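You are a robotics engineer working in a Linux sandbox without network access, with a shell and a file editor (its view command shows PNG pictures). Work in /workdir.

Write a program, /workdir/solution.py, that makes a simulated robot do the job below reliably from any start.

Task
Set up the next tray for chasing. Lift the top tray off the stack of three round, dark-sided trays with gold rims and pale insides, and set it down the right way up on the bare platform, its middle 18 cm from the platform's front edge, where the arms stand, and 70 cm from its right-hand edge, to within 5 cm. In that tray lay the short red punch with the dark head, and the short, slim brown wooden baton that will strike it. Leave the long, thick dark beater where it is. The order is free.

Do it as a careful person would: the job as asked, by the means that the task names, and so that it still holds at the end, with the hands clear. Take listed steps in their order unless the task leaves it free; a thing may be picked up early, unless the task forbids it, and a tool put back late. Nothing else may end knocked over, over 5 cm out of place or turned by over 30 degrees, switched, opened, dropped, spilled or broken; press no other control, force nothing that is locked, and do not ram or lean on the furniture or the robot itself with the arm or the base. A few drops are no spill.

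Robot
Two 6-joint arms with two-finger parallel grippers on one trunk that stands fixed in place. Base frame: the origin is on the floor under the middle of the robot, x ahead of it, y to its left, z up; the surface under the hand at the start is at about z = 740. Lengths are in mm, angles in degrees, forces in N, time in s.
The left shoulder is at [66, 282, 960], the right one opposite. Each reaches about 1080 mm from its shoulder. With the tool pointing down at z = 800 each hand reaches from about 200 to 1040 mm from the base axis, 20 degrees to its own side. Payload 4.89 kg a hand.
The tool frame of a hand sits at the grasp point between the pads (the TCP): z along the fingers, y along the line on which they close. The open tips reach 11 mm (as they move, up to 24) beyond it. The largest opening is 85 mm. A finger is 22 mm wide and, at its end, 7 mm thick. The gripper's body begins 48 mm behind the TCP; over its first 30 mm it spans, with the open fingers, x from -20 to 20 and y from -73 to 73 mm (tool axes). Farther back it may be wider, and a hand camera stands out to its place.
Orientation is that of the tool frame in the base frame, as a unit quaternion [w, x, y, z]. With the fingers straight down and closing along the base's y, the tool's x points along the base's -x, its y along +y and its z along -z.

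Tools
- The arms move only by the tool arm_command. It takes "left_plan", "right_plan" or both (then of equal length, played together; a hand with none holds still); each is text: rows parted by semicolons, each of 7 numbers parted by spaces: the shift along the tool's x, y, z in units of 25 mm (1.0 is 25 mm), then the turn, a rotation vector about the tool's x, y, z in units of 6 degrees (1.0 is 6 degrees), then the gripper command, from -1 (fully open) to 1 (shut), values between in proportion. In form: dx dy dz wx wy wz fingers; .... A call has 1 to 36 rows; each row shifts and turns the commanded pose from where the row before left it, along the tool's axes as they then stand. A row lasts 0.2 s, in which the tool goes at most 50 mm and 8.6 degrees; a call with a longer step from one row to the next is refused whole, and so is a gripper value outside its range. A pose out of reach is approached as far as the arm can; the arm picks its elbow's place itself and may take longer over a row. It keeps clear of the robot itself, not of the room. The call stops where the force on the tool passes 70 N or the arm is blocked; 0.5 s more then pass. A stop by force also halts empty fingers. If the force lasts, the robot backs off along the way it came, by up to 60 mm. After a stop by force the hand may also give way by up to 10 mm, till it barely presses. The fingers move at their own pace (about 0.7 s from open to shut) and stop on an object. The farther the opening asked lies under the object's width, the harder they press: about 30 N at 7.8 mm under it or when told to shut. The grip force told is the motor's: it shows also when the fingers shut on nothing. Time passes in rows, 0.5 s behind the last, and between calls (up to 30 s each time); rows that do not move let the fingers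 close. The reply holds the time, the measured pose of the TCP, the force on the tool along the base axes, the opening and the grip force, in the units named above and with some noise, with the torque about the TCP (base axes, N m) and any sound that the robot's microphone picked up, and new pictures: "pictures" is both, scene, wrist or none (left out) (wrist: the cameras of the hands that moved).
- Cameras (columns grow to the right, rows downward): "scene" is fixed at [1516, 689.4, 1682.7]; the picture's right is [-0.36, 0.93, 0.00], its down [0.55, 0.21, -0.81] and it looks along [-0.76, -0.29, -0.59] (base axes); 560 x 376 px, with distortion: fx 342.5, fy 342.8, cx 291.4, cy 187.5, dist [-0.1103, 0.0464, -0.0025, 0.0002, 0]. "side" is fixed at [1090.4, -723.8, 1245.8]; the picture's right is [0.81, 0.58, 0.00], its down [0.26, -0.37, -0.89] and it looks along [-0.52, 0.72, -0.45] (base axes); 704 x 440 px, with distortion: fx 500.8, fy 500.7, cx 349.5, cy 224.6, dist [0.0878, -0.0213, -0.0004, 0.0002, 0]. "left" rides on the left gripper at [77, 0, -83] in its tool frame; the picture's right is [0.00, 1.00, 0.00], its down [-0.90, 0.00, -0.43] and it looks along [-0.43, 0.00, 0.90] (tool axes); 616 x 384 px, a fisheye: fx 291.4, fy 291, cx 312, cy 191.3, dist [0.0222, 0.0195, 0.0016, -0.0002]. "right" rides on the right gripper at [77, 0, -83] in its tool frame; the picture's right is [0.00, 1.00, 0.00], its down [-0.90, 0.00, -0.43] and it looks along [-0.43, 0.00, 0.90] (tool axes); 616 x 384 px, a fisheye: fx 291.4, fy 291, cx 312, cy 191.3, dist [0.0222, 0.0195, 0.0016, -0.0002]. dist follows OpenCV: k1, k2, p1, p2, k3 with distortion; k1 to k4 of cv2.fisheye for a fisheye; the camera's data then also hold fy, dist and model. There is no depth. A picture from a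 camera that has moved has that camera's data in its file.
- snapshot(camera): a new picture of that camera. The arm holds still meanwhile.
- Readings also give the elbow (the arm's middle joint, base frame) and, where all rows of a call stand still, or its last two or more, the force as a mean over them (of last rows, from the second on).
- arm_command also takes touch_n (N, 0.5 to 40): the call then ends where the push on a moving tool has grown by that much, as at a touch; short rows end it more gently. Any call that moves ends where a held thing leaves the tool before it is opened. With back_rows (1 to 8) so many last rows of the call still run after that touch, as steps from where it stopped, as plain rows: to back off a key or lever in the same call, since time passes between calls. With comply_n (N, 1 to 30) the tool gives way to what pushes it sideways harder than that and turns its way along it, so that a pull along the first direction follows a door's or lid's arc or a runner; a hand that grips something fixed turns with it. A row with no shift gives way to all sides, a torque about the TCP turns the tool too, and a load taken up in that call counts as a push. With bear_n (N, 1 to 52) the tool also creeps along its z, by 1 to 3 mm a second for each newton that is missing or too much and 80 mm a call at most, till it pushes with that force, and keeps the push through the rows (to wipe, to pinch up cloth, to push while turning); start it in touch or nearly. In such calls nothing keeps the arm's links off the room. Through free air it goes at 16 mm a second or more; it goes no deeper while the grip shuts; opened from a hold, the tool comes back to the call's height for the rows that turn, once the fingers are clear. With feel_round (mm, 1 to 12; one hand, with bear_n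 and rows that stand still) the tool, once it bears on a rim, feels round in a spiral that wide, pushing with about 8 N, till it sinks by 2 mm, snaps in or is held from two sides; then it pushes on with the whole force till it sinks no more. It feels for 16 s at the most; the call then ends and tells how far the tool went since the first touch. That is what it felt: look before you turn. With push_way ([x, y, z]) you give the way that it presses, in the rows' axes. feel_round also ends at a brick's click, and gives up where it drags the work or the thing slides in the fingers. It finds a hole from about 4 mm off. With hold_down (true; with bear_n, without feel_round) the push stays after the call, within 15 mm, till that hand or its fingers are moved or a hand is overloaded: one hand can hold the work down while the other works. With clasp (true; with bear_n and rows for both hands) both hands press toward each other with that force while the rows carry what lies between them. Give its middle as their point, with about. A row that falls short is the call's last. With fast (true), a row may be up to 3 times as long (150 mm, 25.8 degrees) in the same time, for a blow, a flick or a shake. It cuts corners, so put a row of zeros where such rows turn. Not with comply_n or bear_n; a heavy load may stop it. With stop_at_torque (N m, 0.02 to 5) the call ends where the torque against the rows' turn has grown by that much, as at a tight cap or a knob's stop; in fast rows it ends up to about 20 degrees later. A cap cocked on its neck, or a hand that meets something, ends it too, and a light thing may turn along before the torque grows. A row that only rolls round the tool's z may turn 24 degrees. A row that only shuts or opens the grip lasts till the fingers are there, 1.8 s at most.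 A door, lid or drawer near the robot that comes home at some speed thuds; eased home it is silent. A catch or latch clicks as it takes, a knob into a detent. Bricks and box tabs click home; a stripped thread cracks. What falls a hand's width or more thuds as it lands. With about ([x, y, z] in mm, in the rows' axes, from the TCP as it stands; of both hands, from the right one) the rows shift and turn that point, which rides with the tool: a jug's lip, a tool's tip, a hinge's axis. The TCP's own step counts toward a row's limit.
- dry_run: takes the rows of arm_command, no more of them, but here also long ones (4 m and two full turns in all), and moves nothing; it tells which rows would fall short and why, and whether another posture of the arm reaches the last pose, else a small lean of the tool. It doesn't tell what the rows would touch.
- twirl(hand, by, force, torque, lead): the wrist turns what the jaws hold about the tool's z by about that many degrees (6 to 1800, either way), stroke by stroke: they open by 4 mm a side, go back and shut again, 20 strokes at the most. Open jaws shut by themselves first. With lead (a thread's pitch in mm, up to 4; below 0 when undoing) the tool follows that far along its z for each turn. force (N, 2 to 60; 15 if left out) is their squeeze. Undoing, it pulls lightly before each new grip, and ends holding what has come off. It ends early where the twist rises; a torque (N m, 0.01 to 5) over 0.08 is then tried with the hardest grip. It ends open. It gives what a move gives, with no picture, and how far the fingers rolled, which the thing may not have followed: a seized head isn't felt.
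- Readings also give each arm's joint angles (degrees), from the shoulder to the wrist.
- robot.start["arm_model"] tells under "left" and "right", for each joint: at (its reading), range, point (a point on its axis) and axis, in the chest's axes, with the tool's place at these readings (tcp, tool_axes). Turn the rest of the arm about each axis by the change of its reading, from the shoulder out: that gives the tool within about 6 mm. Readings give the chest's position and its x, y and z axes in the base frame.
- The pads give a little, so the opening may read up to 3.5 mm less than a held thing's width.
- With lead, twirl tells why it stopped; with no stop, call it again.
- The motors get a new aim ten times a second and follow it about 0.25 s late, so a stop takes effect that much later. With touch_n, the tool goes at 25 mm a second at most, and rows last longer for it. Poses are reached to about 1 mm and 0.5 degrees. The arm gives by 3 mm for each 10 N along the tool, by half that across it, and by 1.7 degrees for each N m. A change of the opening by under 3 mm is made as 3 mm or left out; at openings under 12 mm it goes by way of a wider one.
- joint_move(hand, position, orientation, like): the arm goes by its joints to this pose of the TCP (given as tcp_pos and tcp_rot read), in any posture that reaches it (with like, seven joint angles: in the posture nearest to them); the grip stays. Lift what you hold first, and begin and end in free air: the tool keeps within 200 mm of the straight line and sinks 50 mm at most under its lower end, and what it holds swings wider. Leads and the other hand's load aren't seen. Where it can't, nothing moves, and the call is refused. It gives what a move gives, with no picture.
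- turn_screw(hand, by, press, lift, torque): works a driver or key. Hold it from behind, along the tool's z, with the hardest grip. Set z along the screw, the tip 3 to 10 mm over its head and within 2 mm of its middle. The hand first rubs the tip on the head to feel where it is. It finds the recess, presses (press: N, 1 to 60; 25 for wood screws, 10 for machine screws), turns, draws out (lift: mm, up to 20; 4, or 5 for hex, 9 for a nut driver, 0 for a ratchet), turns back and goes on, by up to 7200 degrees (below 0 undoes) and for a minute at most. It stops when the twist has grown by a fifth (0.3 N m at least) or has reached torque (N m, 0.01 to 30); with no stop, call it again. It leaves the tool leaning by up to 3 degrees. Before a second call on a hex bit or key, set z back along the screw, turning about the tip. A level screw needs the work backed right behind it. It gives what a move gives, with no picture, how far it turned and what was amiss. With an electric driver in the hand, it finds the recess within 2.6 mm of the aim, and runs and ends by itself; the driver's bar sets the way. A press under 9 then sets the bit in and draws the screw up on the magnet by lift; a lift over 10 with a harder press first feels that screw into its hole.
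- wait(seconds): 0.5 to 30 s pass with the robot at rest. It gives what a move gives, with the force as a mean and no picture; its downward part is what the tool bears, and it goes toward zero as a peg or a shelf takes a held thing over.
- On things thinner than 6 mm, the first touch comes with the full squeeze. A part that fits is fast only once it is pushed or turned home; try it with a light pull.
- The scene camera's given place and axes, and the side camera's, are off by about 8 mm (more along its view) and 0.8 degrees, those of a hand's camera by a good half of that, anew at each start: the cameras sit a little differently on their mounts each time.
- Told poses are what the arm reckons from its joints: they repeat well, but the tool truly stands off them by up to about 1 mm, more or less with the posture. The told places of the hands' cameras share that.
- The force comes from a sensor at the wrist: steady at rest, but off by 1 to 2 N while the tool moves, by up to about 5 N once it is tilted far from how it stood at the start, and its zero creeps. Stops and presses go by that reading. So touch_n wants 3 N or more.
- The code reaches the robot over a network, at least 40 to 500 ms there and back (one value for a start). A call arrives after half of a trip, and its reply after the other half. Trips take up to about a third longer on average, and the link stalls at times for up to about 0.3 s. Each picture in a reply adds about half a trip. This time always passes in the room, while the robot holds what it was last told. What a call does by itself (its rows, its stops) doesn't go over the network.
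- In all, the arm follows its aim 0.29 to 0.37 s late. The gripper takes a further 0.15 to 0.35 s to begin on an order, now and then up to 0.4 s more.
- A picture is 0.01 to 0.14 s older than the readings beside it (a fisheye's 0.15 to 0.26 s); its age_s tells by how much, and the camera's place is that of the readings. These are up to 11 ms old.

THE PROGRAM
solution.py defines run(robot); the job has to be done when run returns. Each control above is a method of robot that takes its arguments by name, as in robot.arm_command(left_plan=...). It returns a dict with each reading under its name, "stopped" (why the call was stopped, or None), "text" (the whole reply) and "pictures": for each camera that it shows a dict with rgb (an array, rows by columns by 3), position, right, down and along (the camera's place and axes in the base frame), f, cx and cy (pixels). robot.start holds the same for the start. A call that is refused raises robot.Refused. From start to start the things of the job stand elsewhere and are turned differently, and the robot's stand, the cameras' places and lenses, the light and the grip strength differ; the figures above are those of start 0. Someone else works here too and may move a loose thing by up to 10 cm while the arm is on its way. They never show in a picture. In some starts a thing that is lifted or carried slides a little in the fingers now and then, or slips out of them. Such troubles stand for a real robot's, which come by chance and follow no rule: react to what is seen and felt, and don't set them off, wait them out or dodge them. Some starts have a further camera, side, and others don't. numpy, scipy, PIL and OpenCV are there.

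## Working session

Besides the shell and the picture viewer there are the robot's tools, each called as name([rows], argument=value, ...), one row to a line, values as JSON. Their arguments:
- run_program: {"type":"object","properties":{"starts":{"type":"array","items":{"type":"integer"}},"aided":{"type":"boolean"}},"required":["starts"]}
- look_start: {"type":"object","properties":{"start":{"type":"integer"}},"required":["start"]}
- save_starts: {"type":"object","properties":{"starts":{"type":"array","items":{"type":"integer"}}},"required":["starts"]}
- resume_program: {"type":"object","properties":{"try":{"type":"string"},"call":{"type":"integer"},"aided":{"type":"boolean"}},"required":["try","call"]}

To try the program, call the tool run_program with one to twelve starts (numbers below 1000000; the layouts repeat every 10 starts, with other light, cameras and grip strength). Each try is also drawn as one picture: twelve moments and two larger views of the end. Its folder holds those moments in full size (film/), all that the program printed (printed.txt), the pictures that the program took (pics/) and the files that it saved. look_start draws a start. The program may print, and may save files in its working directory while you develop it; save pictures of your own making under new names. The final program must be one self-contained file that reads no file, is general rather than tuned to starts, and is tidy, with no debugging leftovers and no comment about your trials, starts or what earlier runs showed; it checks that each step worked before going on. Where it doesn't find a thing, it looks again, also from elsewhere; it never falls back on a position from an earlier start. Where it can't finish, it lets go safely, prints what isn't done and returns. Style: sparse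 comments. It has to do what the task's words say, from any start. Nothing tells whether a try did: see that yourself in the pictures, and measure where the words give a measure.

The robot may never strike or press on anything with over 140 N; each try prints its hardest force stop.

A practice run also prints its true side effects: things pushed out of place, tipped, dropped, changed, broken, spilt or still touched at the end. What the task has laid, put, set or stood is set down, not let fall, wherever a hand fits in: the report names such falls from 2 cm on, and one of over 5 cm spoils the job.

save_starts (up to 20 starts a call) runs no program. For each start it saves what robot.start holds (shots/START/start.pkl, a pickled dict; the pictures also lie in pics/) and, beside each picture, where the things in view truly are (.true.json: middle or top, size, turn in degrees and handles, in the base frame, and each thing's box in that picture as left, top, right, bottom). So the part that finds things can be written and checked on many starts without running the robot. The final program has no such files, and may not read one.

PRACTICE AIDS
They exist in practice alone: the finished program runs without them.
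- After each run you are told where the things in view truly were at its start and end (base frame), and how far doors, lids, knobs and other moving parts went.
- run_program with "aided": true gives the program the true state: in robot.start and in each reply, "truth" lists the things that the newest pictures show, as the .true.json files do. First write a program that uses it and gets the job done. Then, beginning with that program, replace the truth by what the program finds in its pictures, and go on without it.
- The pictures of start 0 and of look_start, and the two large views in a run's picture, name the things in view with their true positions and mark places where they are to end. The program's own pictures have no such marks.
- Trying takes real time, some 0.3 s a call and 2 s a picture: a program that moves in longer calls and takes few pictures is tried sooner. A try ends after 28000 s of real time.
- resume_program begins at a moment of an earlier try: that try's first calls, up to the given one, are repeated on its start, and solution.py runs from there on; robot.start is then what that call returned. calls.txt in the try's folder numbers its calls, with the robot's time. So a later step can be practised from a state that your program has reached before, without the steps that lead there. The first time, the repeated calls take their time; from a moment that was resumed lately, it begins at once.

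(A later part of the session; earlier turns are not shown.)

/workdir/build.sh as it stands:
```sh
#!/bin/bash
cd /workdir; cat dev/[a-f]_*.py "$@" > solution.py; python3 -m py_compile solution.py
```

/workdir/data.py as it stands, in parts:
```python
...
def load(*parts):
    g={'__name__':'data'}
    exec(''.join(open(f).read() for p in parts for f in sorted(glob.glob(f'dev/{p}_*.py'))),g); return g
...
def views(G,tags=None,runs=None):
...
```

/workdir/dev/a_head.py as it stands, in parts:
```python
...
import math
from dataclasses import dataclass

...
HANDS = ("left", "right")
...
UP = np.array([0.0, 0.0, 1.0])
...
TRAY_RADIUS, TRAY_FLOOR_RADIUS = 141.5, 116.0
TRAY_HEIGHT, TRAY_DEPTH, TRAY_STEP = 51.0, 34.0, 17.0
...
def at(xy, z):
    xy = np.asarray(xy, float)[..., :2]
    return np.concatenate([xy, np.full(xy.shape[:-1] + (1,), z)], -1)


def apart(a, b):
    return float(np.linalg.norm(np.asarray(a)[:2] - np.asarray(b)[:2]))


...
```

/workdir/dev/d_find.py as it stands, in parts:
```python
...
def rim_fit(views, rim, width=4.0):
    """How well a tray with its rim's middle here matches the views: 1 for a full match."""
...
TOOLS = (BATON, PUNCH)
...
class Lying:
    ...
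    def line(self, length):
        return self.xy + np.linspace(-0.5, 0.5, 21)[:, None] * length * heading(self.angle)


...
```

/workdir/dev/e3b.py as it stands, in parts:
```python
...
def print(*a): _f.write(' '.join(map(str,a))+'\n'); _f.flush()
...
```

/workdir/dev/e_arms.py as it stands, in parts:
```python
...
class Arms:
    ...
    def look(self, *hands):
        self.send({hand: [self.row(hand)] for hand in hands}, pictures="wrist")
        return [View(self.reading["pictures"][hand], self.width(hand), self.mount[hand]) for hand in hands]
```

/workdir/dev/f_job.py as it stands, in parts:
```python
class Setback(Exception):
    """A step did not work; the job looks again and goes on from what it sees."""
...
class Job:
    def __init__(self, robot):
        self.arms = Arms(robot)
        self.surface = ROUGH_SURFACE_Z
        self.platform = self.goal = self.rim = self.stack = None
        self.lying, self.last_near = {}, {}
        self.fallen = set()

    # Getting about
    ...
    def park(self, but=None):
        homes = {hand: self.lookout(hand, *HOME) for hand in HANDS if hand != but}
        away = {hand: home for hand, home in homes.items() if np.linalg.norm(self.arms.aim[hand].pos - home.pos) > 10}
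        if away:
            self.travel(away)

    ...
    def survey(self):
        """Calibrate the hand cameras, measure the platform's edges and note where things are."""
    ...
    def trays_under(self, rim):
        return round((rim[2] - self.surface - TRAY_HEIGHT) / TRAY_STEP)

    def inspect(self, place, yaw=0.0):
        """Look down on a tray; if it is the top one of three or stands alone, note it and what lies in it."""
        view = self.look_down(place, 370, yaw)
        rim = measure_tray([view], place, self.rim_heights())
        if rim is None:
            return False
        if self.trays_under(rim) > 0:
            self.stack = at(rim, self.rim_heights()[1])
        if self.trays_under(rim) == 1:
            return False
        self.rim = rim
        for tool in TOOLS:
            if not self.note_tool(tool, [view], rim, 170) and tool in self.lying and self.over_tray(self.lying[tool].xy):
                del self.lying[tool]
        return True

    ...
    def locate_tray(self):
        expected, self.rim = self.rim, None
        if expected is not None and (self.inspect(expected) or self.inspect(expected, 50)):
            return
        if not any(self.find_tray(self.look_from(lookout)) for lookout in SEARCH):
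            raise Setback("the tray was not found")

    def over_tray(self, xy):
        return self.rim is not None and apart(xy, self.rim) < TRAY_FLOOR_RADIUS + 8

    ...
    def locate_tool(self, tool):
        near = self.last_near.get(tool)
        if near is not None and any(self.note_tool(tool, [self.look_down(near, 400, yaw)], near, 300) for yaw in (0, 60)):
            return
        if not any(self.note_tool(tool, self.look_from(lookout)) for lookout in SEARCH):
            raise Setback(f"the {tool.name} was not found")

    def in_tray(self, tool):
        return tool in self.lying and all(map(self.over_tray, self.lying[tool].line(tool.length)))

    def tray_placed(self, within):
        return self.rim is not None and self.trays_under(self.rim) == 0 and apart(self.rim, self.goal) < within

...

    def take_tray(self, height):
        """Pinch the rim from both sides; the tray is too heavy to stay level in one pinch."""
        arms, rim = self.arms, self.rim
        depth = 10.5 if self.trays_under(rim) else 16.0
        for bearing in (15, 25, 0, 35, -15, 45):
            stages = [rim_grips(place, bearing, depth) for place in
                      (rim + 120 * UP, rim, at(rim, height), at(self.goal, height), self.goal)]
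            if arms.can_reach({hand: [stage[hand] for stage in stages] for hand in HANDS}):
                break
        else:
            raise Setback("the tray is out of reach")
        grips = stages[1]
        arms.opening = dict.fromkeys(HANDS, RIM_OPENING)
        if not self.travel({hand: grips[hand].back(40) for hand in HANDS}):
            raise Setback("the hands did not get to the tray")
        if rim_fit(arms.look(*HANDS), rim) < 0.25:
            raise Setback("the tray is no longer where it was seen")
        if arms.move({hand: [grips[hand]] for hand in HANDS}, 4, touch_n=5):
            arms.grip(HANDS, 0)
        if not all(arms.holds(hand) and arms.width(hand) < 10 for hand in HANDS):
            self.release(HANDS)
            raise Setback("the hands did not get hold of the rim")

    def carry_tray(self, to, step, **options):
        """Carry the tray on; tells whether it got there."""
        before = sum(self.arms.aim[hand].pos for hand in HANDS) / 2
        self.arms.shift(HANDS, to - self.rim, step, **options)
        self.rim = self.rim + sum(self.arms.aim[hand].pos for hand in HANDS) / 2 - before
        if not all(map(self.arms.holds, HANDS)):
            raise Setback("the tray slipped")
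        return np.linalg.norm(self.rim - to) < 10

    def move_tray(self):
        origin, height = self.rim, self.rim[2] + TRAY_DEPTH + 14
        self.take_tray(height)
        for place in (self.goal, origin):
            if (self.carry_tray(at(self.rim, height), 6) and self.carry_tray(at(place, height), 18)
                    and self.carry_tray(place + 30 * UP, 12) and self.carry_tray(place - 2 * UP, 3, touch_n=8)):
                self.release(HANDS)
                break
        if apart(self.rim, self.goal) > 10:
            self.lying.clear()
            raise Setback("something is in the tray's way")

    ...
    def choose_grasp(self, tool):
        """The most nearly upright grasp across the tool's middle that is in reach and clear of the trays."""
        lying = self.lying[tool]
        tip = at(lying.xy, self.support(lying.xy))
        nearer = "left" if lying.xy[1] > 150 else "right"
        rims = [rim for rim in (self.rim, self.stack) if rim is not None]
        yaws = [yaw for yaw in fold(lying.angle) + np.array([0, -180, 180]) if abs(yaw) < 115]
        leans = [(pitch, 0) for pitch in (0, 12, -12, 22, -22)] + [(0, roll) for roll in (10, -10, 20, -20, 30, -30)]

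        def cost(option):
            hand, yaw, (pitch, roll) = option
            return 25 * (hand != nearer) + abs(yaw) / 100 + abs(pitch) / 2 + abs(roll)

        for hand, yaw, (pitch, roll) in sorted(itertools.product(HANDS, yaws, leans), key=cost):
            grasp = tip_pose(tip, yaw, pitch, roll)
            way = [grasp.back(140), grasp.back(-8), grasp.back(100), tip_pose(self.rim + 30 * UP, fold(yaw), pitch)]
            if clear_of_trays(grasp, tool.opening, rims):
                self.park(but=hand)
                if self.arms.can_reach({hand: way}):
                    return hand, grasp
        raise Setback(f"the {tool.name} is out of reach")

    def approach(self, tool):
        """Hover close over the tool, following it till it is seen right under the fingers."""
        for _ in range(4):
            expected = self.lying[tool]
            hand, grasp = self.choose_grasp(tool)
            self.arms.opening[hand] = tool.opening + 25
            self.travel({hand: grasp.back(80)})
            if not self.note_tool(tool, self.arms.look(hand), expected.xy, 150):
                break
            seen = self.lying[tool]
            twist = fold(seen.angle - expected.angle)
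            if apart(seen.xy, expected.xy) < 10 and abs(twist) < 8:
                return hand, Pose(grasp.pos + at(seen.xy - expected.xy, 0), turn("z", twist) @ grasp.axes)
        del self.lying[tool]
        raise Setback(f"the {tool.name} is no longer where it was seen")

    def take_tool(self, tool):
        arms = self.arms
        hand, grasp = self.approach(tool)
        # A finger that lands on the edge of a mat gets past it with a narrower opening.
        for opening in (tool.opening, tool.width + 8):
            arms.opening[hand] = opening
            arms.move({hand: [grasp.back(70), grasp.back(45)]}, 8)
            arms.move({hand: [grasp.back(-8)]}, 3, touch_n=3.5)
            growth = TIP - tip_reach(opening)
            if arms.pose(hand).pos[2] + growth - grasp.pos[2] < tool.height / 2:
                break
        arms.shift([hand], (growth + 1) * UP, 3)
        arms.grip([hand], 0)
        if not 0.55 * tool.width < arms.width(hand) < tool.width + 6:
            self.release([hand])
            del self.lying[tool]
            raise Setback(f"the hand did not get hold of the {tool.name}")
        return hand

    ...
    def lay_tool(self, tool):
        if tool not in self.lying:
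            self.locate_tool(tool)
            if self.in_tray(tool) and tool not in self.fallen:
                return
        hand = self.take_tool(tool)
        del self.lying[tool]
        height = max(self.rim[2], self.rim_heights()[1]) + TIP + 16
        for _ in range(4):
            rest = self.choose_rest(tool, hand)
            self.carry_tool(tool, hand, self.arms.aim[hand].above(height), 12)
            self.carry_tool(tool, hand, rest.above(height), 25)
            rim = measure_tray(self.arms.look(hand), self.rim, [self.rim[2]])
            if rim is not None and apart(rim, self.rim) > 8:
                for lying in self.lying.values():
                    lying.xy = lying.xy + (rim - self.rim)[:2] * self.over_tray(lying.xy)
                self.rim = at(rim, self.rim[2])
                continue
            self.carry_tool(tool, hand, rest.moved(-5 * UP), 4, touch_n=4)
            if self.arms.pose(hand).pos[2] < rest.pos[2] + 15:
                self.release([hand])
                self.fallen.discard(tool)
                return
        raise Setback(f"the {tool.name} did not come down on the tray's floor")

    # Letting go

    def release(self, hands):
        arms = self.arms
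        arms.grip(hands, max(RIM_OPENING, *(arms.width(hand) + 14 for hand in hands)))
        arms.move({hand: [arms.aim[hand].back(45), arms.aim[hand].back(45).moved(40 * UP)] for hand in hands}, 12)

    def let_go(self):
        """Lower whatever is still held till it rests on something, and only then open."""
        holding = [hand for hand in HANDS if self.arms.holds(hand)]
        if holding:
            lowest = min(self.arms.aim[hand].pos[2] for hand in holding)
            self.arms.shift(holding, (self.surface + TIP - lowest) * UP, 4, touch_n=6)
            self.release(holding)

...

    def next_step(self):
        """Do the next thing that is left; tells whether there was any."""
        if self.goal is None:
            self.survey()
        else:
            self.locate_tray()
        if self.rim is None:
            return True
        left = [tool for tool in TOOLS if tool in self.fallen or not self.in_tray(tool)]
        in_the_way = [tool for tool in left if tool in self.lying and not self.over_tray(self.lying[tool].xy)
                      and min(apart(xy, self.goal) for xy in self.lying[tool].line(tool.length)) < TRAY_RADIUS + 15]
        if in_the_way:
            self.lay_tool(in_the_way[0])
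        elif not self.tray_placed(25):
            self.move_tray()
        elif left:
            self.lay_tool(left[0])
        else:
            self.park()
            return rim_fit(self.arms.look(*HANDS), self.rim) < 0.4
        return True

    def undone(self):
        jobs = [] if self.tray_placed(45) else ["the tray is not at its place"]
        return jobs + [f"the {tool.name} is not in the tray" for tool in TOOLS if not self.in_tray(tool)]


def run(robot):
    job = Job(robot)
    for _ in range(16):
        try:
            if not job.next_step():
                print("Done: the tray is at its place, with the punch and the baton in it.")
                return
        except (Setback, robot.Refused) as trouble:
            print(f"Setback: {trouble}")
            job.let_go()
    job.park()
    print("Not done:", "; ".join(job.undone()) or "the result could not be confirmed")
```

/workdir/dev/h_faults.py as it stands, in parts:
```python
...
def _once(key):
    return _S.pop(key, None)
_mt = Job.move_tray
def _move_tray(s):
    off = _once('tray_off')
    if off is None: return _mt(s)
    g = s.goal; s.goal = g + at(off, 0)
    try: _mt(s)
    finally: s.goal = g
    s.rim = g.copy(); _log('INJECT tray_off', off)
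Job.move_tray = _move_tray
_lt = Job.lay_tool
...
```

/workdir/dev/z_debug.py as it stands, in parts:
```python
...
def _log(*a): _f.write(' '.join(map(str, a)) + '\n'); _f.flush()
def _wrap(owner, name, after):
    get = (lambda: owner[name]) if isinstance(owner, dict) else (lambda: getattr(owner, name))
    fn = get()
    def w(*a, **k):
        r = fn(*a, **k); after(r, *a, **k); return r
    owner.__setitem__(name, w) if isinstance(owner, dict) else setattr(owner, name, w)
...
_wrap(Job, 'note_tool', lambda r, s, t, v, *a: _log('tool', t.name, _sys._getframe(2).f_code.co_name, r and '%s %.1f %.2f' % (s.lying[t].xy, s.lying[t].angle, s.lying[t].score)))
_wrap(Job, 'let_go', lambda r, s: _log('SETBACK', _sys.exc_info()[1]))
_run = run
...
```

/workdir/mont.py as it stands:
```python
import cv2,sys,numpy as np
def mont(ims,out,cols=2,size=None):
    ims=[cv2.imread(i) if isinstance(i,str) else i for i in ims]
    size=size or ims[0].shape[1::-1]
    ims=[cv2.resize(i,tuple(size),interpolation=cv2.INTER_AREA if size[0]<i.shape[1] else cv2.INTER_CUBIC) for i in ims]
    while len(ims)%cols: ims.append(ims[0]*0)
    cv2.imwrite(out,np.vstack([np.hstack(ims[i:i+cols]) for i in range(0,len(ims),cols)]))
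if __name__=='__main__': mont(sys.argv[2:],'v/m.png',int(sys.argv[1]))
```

```bash
cd /workdir && cp -r dev dev_v1 && python3 - <<'EOF'
p='dev/f_job.py'; s=open(p).read()
def rep(a,b):
    global s
    assert s.count(a)==1,a
    s=s.replace(a,b)
rep('''        self.fallen = set()
''','''        self.fallen, self.attempts = set(), Counter()
''')
rep('''    def tray_placed(self, within):
''','''    def crowds_goal(self, tool):
        """Whether a tool lies where the tray is to go, or too near it for the fingers."""
        lying = self.lying.get(tool)
        if lying is None or self.over_tray(lying.xy):
            return False
        nearest = min(apart(xy, self.goal) for xy in lying.line(tool.length))
        return min(nearest - 15, apart(lying.xy, self.goal) - 70) < TRAY_RADIUS

    def tray_placed(self, within):
''')
rep("rim) < 0.25:","rim) < 0.2:")
rep("def take_tray(self, height):","def take_tray(self, to, height):")
rep("at(self.goal, height), self.goal)]","at(to, height), to)]")
rep('''            raise Setback("the tray slipped")''','''            self.fallen.add("tray")
            raise Setback("the tray slipped")''')
rep('''    def move_tray(self):
        origin, height = self.rim, self.rim[2] + TRAY_DEPTH + 14
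        self.take_tray(height)
        for place in (self.goal, origin):''','''    def move_tray(self, to):
        """Set the tray down at a place, or back where it was if something is in the way."""
        origin, height = self.rim, max(self.rim[2], to[2]) + TRAY_DEPTH + 14
        self.take_tray(to, height)
        for place in (to, origin):''')
rep('''                self.release(HANDS)
                break
        if apart(self.rim, self.goal) > 10:''','''                self.release(HANDS)
                self.fallen.discard("tray")
                break
        if apart(self.rim, to) > 10:''')
rep('''                    return hand, grasp
        raise Setback(f"the {tool.name} is out of reach")
''','''                    return hand, grasp
        return None
''')
rep('''            expected = self.lying[tool]
            hand, grasp = self.choose_grasp(tool)
''','''            expected, choice = self.lying[tool], self.choose_grasp(tool)
            del self.lying[tool]
            if choice is None:
                raise Setback(f"the {tool.name} is out of reach")
            hand, grasp = choice
''')
rep('''        del self.lying[tool]
        raise Setback(f"the {tool.name} is no longer''','''        raise Setback(f"the {tool.name} is no longer''')
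rep('''        if tool not in self.lying:
            self.locate_tool(tool)
            if self.in_tray(tool) and tool not in self.fallen:
                return
        hand = self.take_tool(tool)
        del self.lying[tool]
''','''        hand = self.take_tool(tool)
''')
rep('''        hand, grasp = self.approach(tool)
''','''        hand, grasp = self.approach(tool)
        del self.lying[tool]
''')
rep('''            self.release([hand])
            del self.lying[tool]
''','''            self.release([hand])
''')
rep('''    # Letting go
''','''    def see_to(self, tool):
        self.attempts[tool] += 1
        if tool not in self.lying:
            self.locate_tool(tool)
        if self.crowds_goal(tool) and self.trays_under(self.rim) == 0 and self.choose_grasp(tool) is None:
            self.move_tray(self.stack + TRAY_STEP * UP)
        elif tool in self.fallen or not self.in_tray(tool):
            self.lay_tool(tool)

    # Letting go
''')
a=s.index("    def next_step(self):")
s=s[:a]+'''    def next_step(self):
        """Look, then do the next thing that is left; tells whether there was any."""
        self.let_go()
        if self.goal is None:
            self.survey()
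        else:
            self.locate_tray()
        if self.rim is None:
            return True
        left = [tool for tool in TOOLS if tool in self.fallen or not self.in_tray(tool)]
        in_the_way = list(filter(self.crowds_goal, left))
        if not in_the_way and ("tray" in self.fallen or not self.tray_placed(25)):
            self.move_tray(self.goal)
        elif left:
            self.see_to(min(in_the_way or left, key=lambda tool: self.attempts[tool] // 3))
        else:
            self.park()
            return rim_fit(self.arms.look(*HANDS), self.rim) < 0.4
        return True

    def undone(self):
        jobs = [] if self.tray_placed(45) else ["the tray is not at its place"]
        return jobs + [f"the {tool.name} is not in the tray" for tool in TOOLS if not self.in_tray(tool)]


def run(robot):
    job = Job(robot)
    for _ in range(16):
        try:
            if not job.next_step():
                print("Done: the tray is at its place, with the punch and the baton in it.")
                return
        except (Setback, robot.Refused) as trouble:
            print(f"Setback: {trouble}")
    with suppress(robot.Refused):
        job.let_go()
        job.park()
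    print("Not done:", "; ".join(job.undone()) or "the result could not be confirmed")
'''
open(p,'w').write(s)
p='dev/a_head.py'; s=open(p).read()
rep("from dataclasses","from collections import Counter\nfrom contextlib import suppress\nfrom dataclasses")
open(p,'w').write(s)
p='dev/z_debug.py'; s=open(p).read()
rep("_wrap(Job, 'let_go', lambda r, s: _log('SETBACK', _sys.exc_info()[1]))","Setback.__init__ = lambda s, m: _log('SETBACK', m)")
open(p,'w').write(s)
p='dev/h_faults.py'; s=open(p).read()
a=s.index("def _move_tray"); b=s.index("Job.move_tray = _move")
s=s[:a]+'''def _move_tray(s, to):
    off = _once('tray_off')
    if off is None: return _mt(s, to)
    _mt(s, to + at(off, 0))
    s.rim = to.copy(); _log('INJECT tray_off', off)
'''+s[b:]
rep('''        g = s.goal; s.goal = g + at(off, 0)
        try: _mt(s)
        finally: s.goal = g
        s.rim = g.copy()''','''        _mt(s, s.goal + at(off, 0))
        s.rim = s.goal.copy()''')
open(p,'w').write(s)
EOF
cat > dev/h_scen.py <<'EOF'
SCEN = {0: dict(move_baton=(90, -40, 40), move_punch=(-90, 30, 50)), 1: dict(move_baton=(20, 95, 30), move_punch=(90, -20, -30)),
        2: dict(drop_baton_across=0.45, drop_punch_across=0.9), 3: dict(move_baton=(0, -70, -10), move_punch=(-20, -90, 20)),
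        4: dict(move_baton=(-20, -30, 0), move_punch=(0, 55, 40)), 5: dict(move_baton=(95, 0, -30), move_punch=(-60, -70, -30)),
        6: dict(move_baton=(100, 0, 0), move_punch=(30, 30, 24)), 7: dict(move_baton=(70, 70, 50), move_punch=(-50, 30, 60))}
EOF
./build.sh dev/z_debug.py dev/h_faults.py dev/h_scen.py
```

```text
(no output)
```

run_program(starts=[10,11,12,13,14,15,16,17], aided=true)

```text
start 10: the program ran to its end; ended at 222 s after 97 calls; force stops 0; side effects: none; picture: runs/012_start10/film.png
truly, at the start (base frame, mm): black footed tray middle [796.0, -195.0, 799.0], turned 0.0 degrees; platform front strip top [403.0, 535.0, 740.0], turned -90.0 degrees; short red punch middle [766.0, 78.0, 744.0], turned 66.0 degrees; short wooden baton middle [341.0, 359.0, 751.0], turned -18.0 degrees; tarnished brass plate middle [425.0, -380.0, 751.0], turned -90.0 degrees; black footed tray middle [797.0, -192.0, 782.0], turned -45.0 degrees; black footed tray middle [798.0, -190.0, 765.0], turned -90.0 degrees
truly, at the end (base frame, mm): black footed tray middle [444.0, 68.0, 765.0], turned 2.0 degrees; platform front strip top [403.0, 535.0, 740.0], turned -90.0 degrees; short red punch middle [409.0, 127.0, 761.0], turned 117.0 degrees; short wooden baton middle [441.0, 67.0, 768.0], turned 21.0 degrees; tarnished brass plate middle [425.0, -380.0, 751.0], turned -90.0 degrees
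scenario {'move_baton': (90, -40, 40), 'move_punch': (-90, 30, 50)}
Setback: the baton is no longer where it was seen
Done: the tray is at its place, with the punch and the baton in it.

start 11: the program ran to its end; ended at 211 s after 90 calls; force stops 0; side effects: none; picture: runs/012_start11/film.png
truly, at the start (base frame, mm): black footed tray middle [796.0, -245.0, 799.0], turned 0.0 degrees; platform front strip top [403.0, 485.0, 740.0], turned -90.0 degrees; short red punch middle [766.0, 28.0, 744.0], turned 66.0 degrees; short wooden baton middle [333.0, 463.0, 751.0], turned 121.0 degrees; black footed tray middle [797.0, -242.0, 782.0], turned -45.0 degrees; black footed tray middle [798.0, -240.0, 765.0], turned -90.0 degrees; tarnished brass plate middle [425.0, -430.0, 751.0], turned -90.0 degrees
truly, at the end (base frame, mm): black footed tray middle [450.0, 18.0, 765.0], turned 1.0 degrees; platform front strip top [403.0, 485.0, 740.0], turned -90.0 degrees; short red punch middle [482.0, 74.0, 761.0], turned 61.0 degrees; short wooden baton middle [451.0, 17.0, 768.0], turned 151.0 degrees; tarnished brass plate middle [425.0, -430.0, 751.0], turned -90.0 degrees
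scenario {'move_baton': (20, 95, 30), 'move_punch': (90, -20, -30)}
Done: the tray is at its place, with the punch and the baton in it.

start 12: the program ran to its end; ended at 311 s after 143 calls; force stops 0; side effects: punch red was dropped, not set down; short red punch was let fall 7 cm into its place; picture: runs/012_start12/film.png
truly, at the start (base frame, mm): black footed tray middle [846.0, -245.0, 799.0], turned 0.0 degrees; platform front strip top [453.0, 485.0, 740.0], turned -90.0 degrees; short red punch middle [816.0, 28.0, 744.0], turned 66.0 degrees; short wooden baton middle [401.0, 281.0, 751.0], turned 48.0 degrees; oilstone middle [750.0, -540.0, 757.0], turned 0.0 degrees; black footed tray middle [847.0, -242.0, 782.0], turned -45.0 degrees; tarnished brass plate middle [475.0, -430.0, 751.0], turned -90.0 degrees; black footed tray middle [848.0, -240.0, 765.0], turned -90.0 degrees; punch tin middle [930.0, -570.0, 775.0], turned -90.0 degrees
truly, at the end (base frame, mm): black footed tray middle [497.0, 20.0, 765.0], turned 3.0 degrees; platform front strip top [453.0, 485.0, 740.0], turned -90.0 degrees; short red punch middle [487.0, 124.0, 762.0], turned 104.0 degrees; short wooden baton middle [495.0, 0.0, 768.0], turned 23.0 degrees; tarnished brass plate middle [475.0, -430.0, 751.0], turned -90.0 degrees
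scenario {'drop_baton_across': 0.45, 'drop_punch_across': 0.9}
Setback: the baton slipped
Setback: the punch slipped
Setback: the punch is out of reach
Setback: the punch is out of reach
Setback: the punch is out of reach
Setback: the punch is out of reach
Setback: the punch is out of reach
Setback: the punch is out of reach
Setback: the punch is out of reach
Setback: the punch is out of reach
Setback: the punch is out of reach
Setback: the punch is out of reach
Not done: the punch is not in the tray

start 13: the program ran to its end; ended at 207 s after 95 calls; force stops 0; side effects: none; picture: runs/012_start13/film.png
truly, at the start (base frame, mm): black footed tray middle [796.0, -345.0, 799.0], turned 0.0 degrees; platform front strip top [403.0, 385.0, 740.0], turned -90.0 degrees; short red punch middle [766.0, -72.0, 744.0], turned 66.0 degrees; short wooden baton middle [314.0, 334.0, 751.0], turned -78.0 degrees; dark wooden beater middle [776.0, 61.0, 766.0], turned 35.0 degrees; tarnished brass plate middle [425.0, -530.0, 751.0], turned -90.0 degrees
truly, at the end (base frame, mm): black footed tray middle [439.0, -85.0, 765.0], turned 2.0 degrees; platform front strip top [403.0, 385.0, 740.0], turned -90.0 degrees; short red punch middle [374.0, -87.0, 761.0], turned 0.0 degrees; short wooden baton middle [439.0, -85.0, 768.0], turned -87.0 degrees
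scenario {'move_baton': (0, -70, -10), 'move_punch': (-20, -90, 20)}
Done: the tray is at its place, with the punch and the baton in it.

start 14: the program ran to its end; ended at 210 s after 106 calls; force stops 0; side effects: none; picture: runs/012_start14/film.png
truly, at the start (base frame, mm): black footed tray middle [746.0, -244.0, 799.0], turned 0.0 degrees; platform front strip top [353.0, 485.0, 740.0], turned -90.0 degrees; short red punch middle [716.0, 28.0, 744.0], turned 66.0 degrees; short wooden baton middle [290.0, 319.0, 751.0], turned -95.0 degrees; black footed tray middle [747.0, -242.0, 782.0], turned -45.0 degrees; oilstone middle [650.0, -540.0, 757.0], turned 0.0 degrees; black footed tray middle [748.0, -240.0, 765.0], turned -90.0 degrees; punch tin middle [830.0, -570.0, 775.0], turned -90.0 degrees; tarnished brass plate middle [375.0, -430.0, 751.0], turned -90.0 degrees; brown felt block middle [940.0, -480.0, 760.0], turned -5.0 degrees; dark wooden beater middle [726.0, 161.0, 766.0], turned 35.0 degrees
truly, at the end (base frame, mm): black footed tray middle [401.0, 19.0, 765.0], turned 3.0 degrees; platform front strip top [353.0, 485.0, 740.0], turned -90.0 degrees; short red punch middle [470.0, 16.0, 761.0], turned -180.0 degrees; short wooden baton middle [400.0, 17.0, 768.0], turned -96.0 degrees; tarnished brass plate middle [375.0, -430.0, 751.0], turned -90.0 degrees
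scenario {'move_baton': (-20, -30, 0), 'move_punch': (0, 55, 40)}
Done: the tray is at its place, with the punch and the baton in it.

start 15: the program ran to its end; ended at 220 s after 95 calls; force stops 0; side effects: none; picture: runs/012_start15/film.png
truly, at the start (base frame, mm): black footed tray middle [746.0, -194.0, 799.0], turned 0.0 degrees; platform front strip top [353.0, 535.0, 740.0], turned -90.0 degrees; short red punch middle [716.0, 78.0, 744.0], turned 66.0 degrees; short wooden baton middle [388.0, 338.0, 751.0], turned 134.0 degrees; dark wooden beater middle [726.0, 211.0, 766.0], turned 35.0 degrees; black footed tray middle [747.0, -192.0, 782.0], turned -45.0 degrees; tarnished brass plate middle [375.0, -380.0, 751.0], turned -90.0 degrees; black footed tray middle [748.0, -190.0, 765.0], turned -90.0 degrees; red graver middle [893.0, 488.0, 915.0], turned 53.0 degrees; oilstone middle [650.0, -490.0, 757.0], turned 0.0 degrees
truly, at the end (base frame, mm): black footed tray middle [398.0, 67.0, 765.0], turned 3.0 degrees; platform front strip top [353.0, 535.0, 740.0], turned -90.0 degrees; short red punch middle [336.0, 50.0, 761.0], turned 14.0 degrees; short wooden baton middle [398.0, 67.0, 768.0], turned 103.0 degrees; tarnished brass plate middle [375.0, -380.0, 751.0], turned -90.0 degrees; oilstone middle [650.0, -490.0, 757.0], turned 0.0 degrees
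scenario {'move_baton': (95, 0, -30), 'move_punch': (-60, -70, -30)}
Setback: the baton is no longer where it was seen
Done: the tray is at its place, with the punch and the baton in it.

start 16: the program ran to its end; ended at 223 s after 97 calls; force stops 0; side effects: none; picture: runs/012_start16/film.png
truly, at the start (base frame, mm): black footed tray middle [746.0, -244.0, 799.0], turned 0.0 degrees; platform front strip top [353.0, 485.0, 740.0], turned -90.0 degrees; short red punch middle [716.0, 28.0, 744.0], turned 66.0 degrees; short wooden baton middle [409.0, 317.0, 751.0], turned -100.0 degrees; black footed tray middle [747.0, -242.0, 782.0], turned -45.0 degrees; black footed tray middle [748.0, -240.0, 765.0], turned -90.0 degrees; dark wooden beater middle [726.0, 161.0, 766.0], turned 35.0 degrees; tarnished brass plate middle [375.0, -430.0, 751.0], turned -90.0 degrees
truly, at the end (base frame, mm): black footed tray middle [393.0, 18.0, 765.0], turned 2.0 degrees; platform front strip top [353.0, 485.0, 740.0], turned -90.0 degrees; short red punch middle [459.0, -5.0, 761.0], turned 164.0 degrees; short wooden baton middle [394.0, 17.0, 768.0], turned -100.0 degrees; tarnished brass plate middle [375.0, -430.0, 751.0], turned -90.0 degrees
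scenario {'move_baton': (100, 0, 0), 'move_punch': (30, 30, 24)}
Setback: the baton is no longer where it was seen
Done: the tray is at its place, with the punch and the baton in it.

start 17: the program ran to its end; ended at 238 s after 94 calls; force stops 0; side effects: none; picture: runs/012_start17/film.png
truly, at the start (base frame, mm): black footed tray middle [846.0, -245.0, 799.0], turned 0.0 degrees; platform front strip top [453.0, 485.0, 740.0], turned -90.0 degrees; short red punch middle [816.0, 28.0, 744.0], turned 66.0 degrees; short wooden baton middle [471.0, 381.0, 751.0], turned 129.0 degrees; tarnished brass plate middle [475.0, -430.0, 751.0], turned -90.0 degrees; black footed tray middle [847.0, -242.0, 782.0], turned -45.0 degrees; black footed tray middle [848.0, -240.0, 765.0], turned -90.0 degrees; oilstone middle [750.0, -540.0, 757.0], turned 0.0 degrees
truly, at the end (base frame, mm): black footed tray middle [497.0, 17.0, 765.0], turned 2.0 degrees; platform front strip top [453.0, 485.0, 740.0], turned -90.0 degrees; short red punch middle [493.0, 82.0, 761.0], turned 89.0 degrees; short wooden baton middle [494.0, 16.0, 768.0], turned 178.0 degrees; tarnished brass plate middle [475.0, -430.0, 751.0], turned -90.0 degrees
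scenario {'move_baton': (70, 70, 50), 'move_punch': (-50, 30, 60)}
Done: the tray is at its place, with the punch and the baton in it.
```

```bash
cd /workdir && python3 - <<'EOF'
p='dev/f_job.py'; s=open(p).read()
def rep(a,b):
    global s
    assert s.count(a)==1,a
    s=s.replace(a,b)
rep("for rim in (self.rim, self.stack) if rim is not None]","for rim in (self.rim, self.stack) if rim is not None and apart(rim, tip) > TRAY_RADIUS]")
rep("# A finger that lands on the edge of a mat gets past it with a narrower opening.","# A finger that lands on a mat's edge or the tray's wall gets past it with a narrower opening.")
rep('''        return jobs + [f"the {tool.name} is not in the tray" for tool in TOOLS if not self.in_tray(tool)]''',
'''        return jobs + [f"the {tool.name} is not laid in the tray" for tool in TOOLS if not self.laid(tool)]''')
rep('''    def in_tray(self, tool):
        return tool in self.lying and all(map(self.over_tray, self.lying[tool].line(tool.length)))
''','''    def laid(self, tool):
        return (tool in self.lying and tool not in self.fallen
                and all(map(self.over_tray, self.lying[tool].line(tool.length))))
''')
rep("elif tool in self.fallen or not self.in_tray(tool):","elif not self.laid(tool):")
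rep("if tool in self.fallen or not self.in_tray(tool)]","if not self.laid(tool)]")
open(p,'w').write(s)
EOF
grep -n in_tray dev/*.py
cat > dev/h_scen.py <<'EOF'
SCEN = {2: dict(drop_baton_across=0.45, drop_punch_across=0.9), 0: dict(drop_baton_across=0.65, drop_punch_across=0.8), 1: dict(drop_punch_across=0.99), 3: dict(drop_baton_across=0.75, drop_punch_down=0.5)}
EOF
./build.sh dev/z_debug.py dev/h_faults.py dev/h_scen.py
```

```text
(no output)
```

run_program(starts=[10,11,12,13], aided=true)

```text
start 10: the program ran to its end; ended at 492 s after 237 calls; force stops 0; side effects: punch red was dropped, not set down; short red punch was let fall 7 cm into its place; picture: runs/013_start10/film.png
truly, at the start (base frame, mm): black footed tray middle [796.0, -195.0, 799.0], turned 0.0 degrees; platform front strip top [403.0, 535.0, 740.0], turned -90.0 degrees; short red punch middle [766.0, 78.0, 744.0], turned 66.0 degrees; short wooden baton middle [341.0, 359.0, 751.0], turned -18.0 degrees; tarnished brass plate middle [425.0, -380.0, 751.0], turned -90.0 degrees; black footed tray middle [797.0, -192.0, 782.0], turned -45.0 degrees; black footed tray middle [798.0, -190.0, 765.0], turned -90.0 degrees
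truly, at the end (base frame, mm): black footed tray middle [446.0, 68.0, 765.0], turned 2.0 degrees; platform front strip top [403.0, 535.0, 740.0], turned -90.0 degrees; short red punch middle [475.0, 51.0, 762.0], turned 87.0 degrees; short wooden baton middle [451.0, 72.0, 768.0], turned 1.0 degrees; tarnished brass plate middle [425.0, -380.0, 751.0], turned -90.0 degrees
scenario {'drop_baton_across': 0.65, 'drop_punch_across': 0.8}
Setback: the baton slipped
Setback: the baton was not found
Setback: the punch slipped
Setback: the hand did not get hold of the punch
Setback: the hand did not get hold of the punch
Setback: the hand did not get hold of the punch
Setback: the hand did not get hold of the punch
Setback: the hand did not get hold of the punch
Setback: the baton was not found
Not done: the punch is not laid in the tray

start 11: the program ran to its end; ended at 183 s after 77 calls; force stops 0; side effects: none; picture: runs/013_start11/film.png
truly, at the start (base frame, mm): black footed tray middle [796.0, -245.0, 799.0], turned 0.0 degrees; platform front strip top [403.0, 485.0, 740.0], turned -90.0 degrees; short red punch middle [766.0, 28.0, 744.0], turned 66.0 degrees; short wooden baton middle [333.0, 463.0, 751.0], turned 121.0 degrees; black footed tray middle [797.0, -242.0, 782.0], turned -45.0 degrees; black footed tray middle [798.0, -240.0, 765.0], turned -90.0 degrees; tarnished brass plate middle [425.0, -430.0, 751.0], turned -90.0 degrees
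truly, at the end (base frame, mm): black footed tray middle [451.0, 19.0, 765.0], turned 1.0 degrees; platform front strip top [403.0, 485.0, 740.0], turned -90.0 degrees; short red punch middle [394.0, -12.0, 761.0], turned 29.0 degrees; short wooden baton middle [453.0, 18.0, 768.0], turned 121.0 degrees; tarnished brass plate middle [425.0, -430.0, 751.0], turned -90.0 degrees
scenario {'drop_punch_across': 0.99}
Setback: the punch slipped
Done: the tray is at its place, with the punch and the baton in it.

start 12: the program ran to its end; ended at 236 s after 95 calls; force stops 0; side effects: none; picture: runs/013_start12/film.png
truly, at the start (base frame, mm): black footed tray middle [846.0, -245.0, 799.0], turned 0.0 degrees; platform front strip top [453.0, 485.0, 740.0], turned -90.0 degrees; short red punch middle [816.0, 28.0, 744.0], turned 66.0 degrees; short wooden baton middle [401.0, 281.0, 751.0], turned 48.0 degrees; oilstone middle [750.0, -540.0, 757.0], turned 0.0 degrees; black footed tray middle [847.0, -242.0, 782.0], turned -45.0 degrees; tarnished brass plate middle [475.0, -430.0, 751.0], turned -90.0 degrees; black footed tray middle [848.0, -240.0, 765.0], turned -90.0 degrees; punch tin middle [930.0, -570.0, 775.0], turned -90.0 degrees
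truly, at the end (base frame, mm): black footed tray middle [497.0, 18.0, 765.0], turned 1.0 degrees; platform front strip top [453.0, 485.0, 740.0], turned -90.0 degrees; short red punch middle [437.0, 54.0, 761.0], turned 149.0 degrees; short wooden baton middle [497.0, 18.0, 768.0], turned 55.0 degrees; tarnished brass plate middle [475.0, -430.0, 751.0], turned -90.0 degrees
scenario {'drop_baton_across': 0.45, 'drop_punch_across': 0.9}
Setback: the baton slipped
Setback: the punch slipped
Done: the tray is at its place, with the punch and the baton in it.

start 13: the program ran to its end; ended at 223 s after 107 calls; force stops 0; side effects: none; picture: runs/013_start13/film.png
truly, at the start (base frame, mm): black footed tray middle [796.0, -345.0, 799.0], turned 0.0 degrees; platform front strip top [403.0, 385.0, 740.0], turned -90.0 degrees; short red punch middle [766.0, -72.0, 744.0], turned 66.0 degrees; short wooden baton middle [314.0, 334.0, 751.0], turned -78.0 degrees; dark wooden beater middle [776.0, 61.0, 766.0], turned 35.0 degrees; tarnished brass plate middle [425.0, -530.0, 751.0], turned -90.0 degrees
truly, at the end (base frame, mm): black footed tray middle [447.0, -80.0, 765.0], turned 3.0 degrees; platform front strip top [403.0, 385.0, 740.0], turned -90.0 degrees; short red punch middle [510.0, -62.0, 761.0], turned 15.0 degrees; short wooden baton middle [446.0, -79.0, 768.0], turned -78.0 degrees
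scenario {'drop_baton_across': 0.75, 'drop_punch_down': 0.5}
Setback: the baton slipped
Setback: the punch slipped
Done: the tray is at its place, with the punch and the baton in it.
```

```bash
cd /workdir; grep -nE "INJ|SETB|look|^tool|grip" runs/013_start10/out.txt | cut -c1-110 | sed -n '17,100p' | awk '{$1=$1};1' | cut -d: -f2- | paste -sd'|' | fold -w 4000; python3 - <<'EOF'
import pickle,numpy as np,cv2
from mont import mont
V=pickle.load(open('runs/013_start10/views.pkl','rb'))
print(len(V))
mont([np.ascontiguousarray(np.uint8(V[i][0]['rgb'])[...,::-1]) for i in (13,14,15,len(V)-1)],'v/m.png',2)
EOF
```

```text
tool baton approach [343.2 358.8] -18.6 0.87| grip 0 l [343.1 357.4 765.2] F[-0.5 0.3 2.7] w26.8 g23.6| grip 36.8 l [409.6 169.1 847.6] F[-0.2 0.3 0.1] w36.7 g0.1| grip 0 l [409.6 169.1 847.6] F[0.1 0.4 0.3] w0.0 g19.6|INJECT drop_baton_across 0.65|SETBACK the baton slipped| look 13 ('right',)|tool baton inspect False|tool punch inspect False| look 14 ('left',)|tool baton <genexpr> False| look 15 ('left',)|tool baton <genexpr> False| look 16 ('left', 'right')|tool baton <genexpr> False| look 18 ('left', 'right')|tool baton <genexpr> False| look 20 ('left', 'right')|tool baton <genexpr> False| look 22 ('left', 'right')|tool baton <genexpr> False| look 24 ('left', 'right')|tool baton <genexpr> False|SETBACK the baton was not found| look 26 ('right',)|tool baton inspect False|tool punch inspect False| look 27 ('left',)|tool baton <genexpr> False| look 28 ('left',)|tool baton <genexpr> False| look 29 ('left', 'right')|tool baton <genexpr> [455.8 132.9] 5.3 0.62| look 31 ('right',)|tool baton approach [415.4 143.9] -1.9 0.66| look 32 ('right',)|tool baton approach [409.1 143.2] -1.2 0.73| grip 0 r [407.9 143.6 786.9] F[-1. 0.3 -0.4] w27.3 g23.8| look 33 ('right',)|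 grip 40.4 r [445.9 68.8 781.2] F[-0.5 0.2 -0.4] w40.5 g0.1| look 34 ('right',)|tool baton inspect [451.4 68.2] -1.1 0.95|tool punch inspect False| look 35 ('right',)|tool punch approach [766.8 76.7] -22.6 0.97| grip 0 r [766. 75.7 765.6] F[-0.8 1. 0. ] w9.7 g23.4| grip 19.7 r [509.5 17.5 848. ] F[-1.3 0.6 -0.3] w19.6 g0.0| grip 0 r [509.6 17.5 848. ] F[-1.4 0.5 -0.4] w0.0 g19.5|INJECT drop_punch_across 0.8|SETBACK the punch slipped| look 36 ('right',)|tool baton inspect False|tool punch inspect [472.1 51.3] -4.3 0.98| look 37 ('right',)|tool punch approach [475.3 50.5] -5.1 0.97| grip 0 r [475.4 49.6 803.9] F[-1. 1.2 -0.3] w0.0 g16.8| grip 26.0 r [475.4 49.6 803.9] F[-1.3 0.9 0.1] w26.0 g0.0|SETBACK the hand did not get hold of the punch| look 38 ('right',)|tool baton inspect False|tool punch inspect [471.4 51.5] -4.9 0.97| look 39 ('right',)|tool punch approach [474.4 50.8] -5.4 0.97| grip 0 r [474.2 50.1 803.9] F[-0.8 0.8 -0.6] w0.0 g17.3| grip 26.0 r [474.2 50.1 803.9] F[-0.7 0.7 -0.5] w26.0 g0.0|SETBACK the hand did not get hold of the punch| look 40 ('right',)|tool baton inspect False|tool punch inspect [471.5 51.6] -4.9 0.98| look 41 ('right',)|tool baton <genexpr> False| look 42 ('right',)|tool baton <genexpr> False| look 43 ('left', 'right')|tool baton <genexpr> False| look 45 ('left', 'right')|tool baton <genexpr> False| look 47 ('left', 'right')|tool baton <genexpr> [448.3 66.8] 1.0 0.59| look 49 ('right',)|tool baton inspect False|tool punch inspect [472. 51.5] -5.0 0.97| look 50 ('right',)|tool baton <genexpr> False
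97
```

View /workdir/v/m.png

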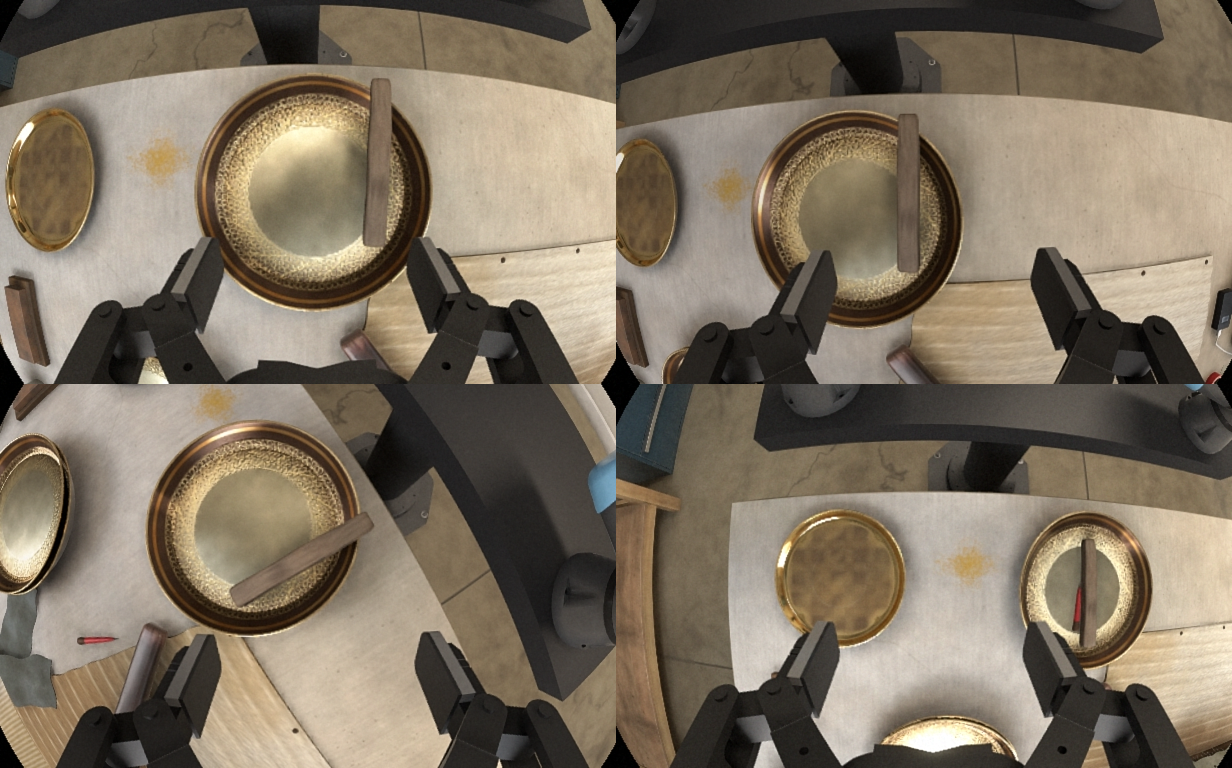

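```bash
cd /workdir && ./build.sh dev/z_debug.py && cat > chk.sh <<'EOF'
#!/bin/bash
cd /workdir; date; for d in runs/$1_*; do echo "${d##*start}: $(grep -E 'rimfit' $d/out.txt | awk '{print $3}' | xargs) | $(grep -E '^tool .* \[' $d/out.txt | awk '{print $NF}' | sort | head -1) | $(grep '^cal' $d/out.txt | awk '{print $(NF-1),$NF}' | cut -c1-5,19- | xargs)"; grep -E "INJECT|SETBACK|SOUND|STOP|^tray None" $d/out.txt | cut -c1-160; done
EOF
chmod +x chk.sh
```

```text
(no output)
```

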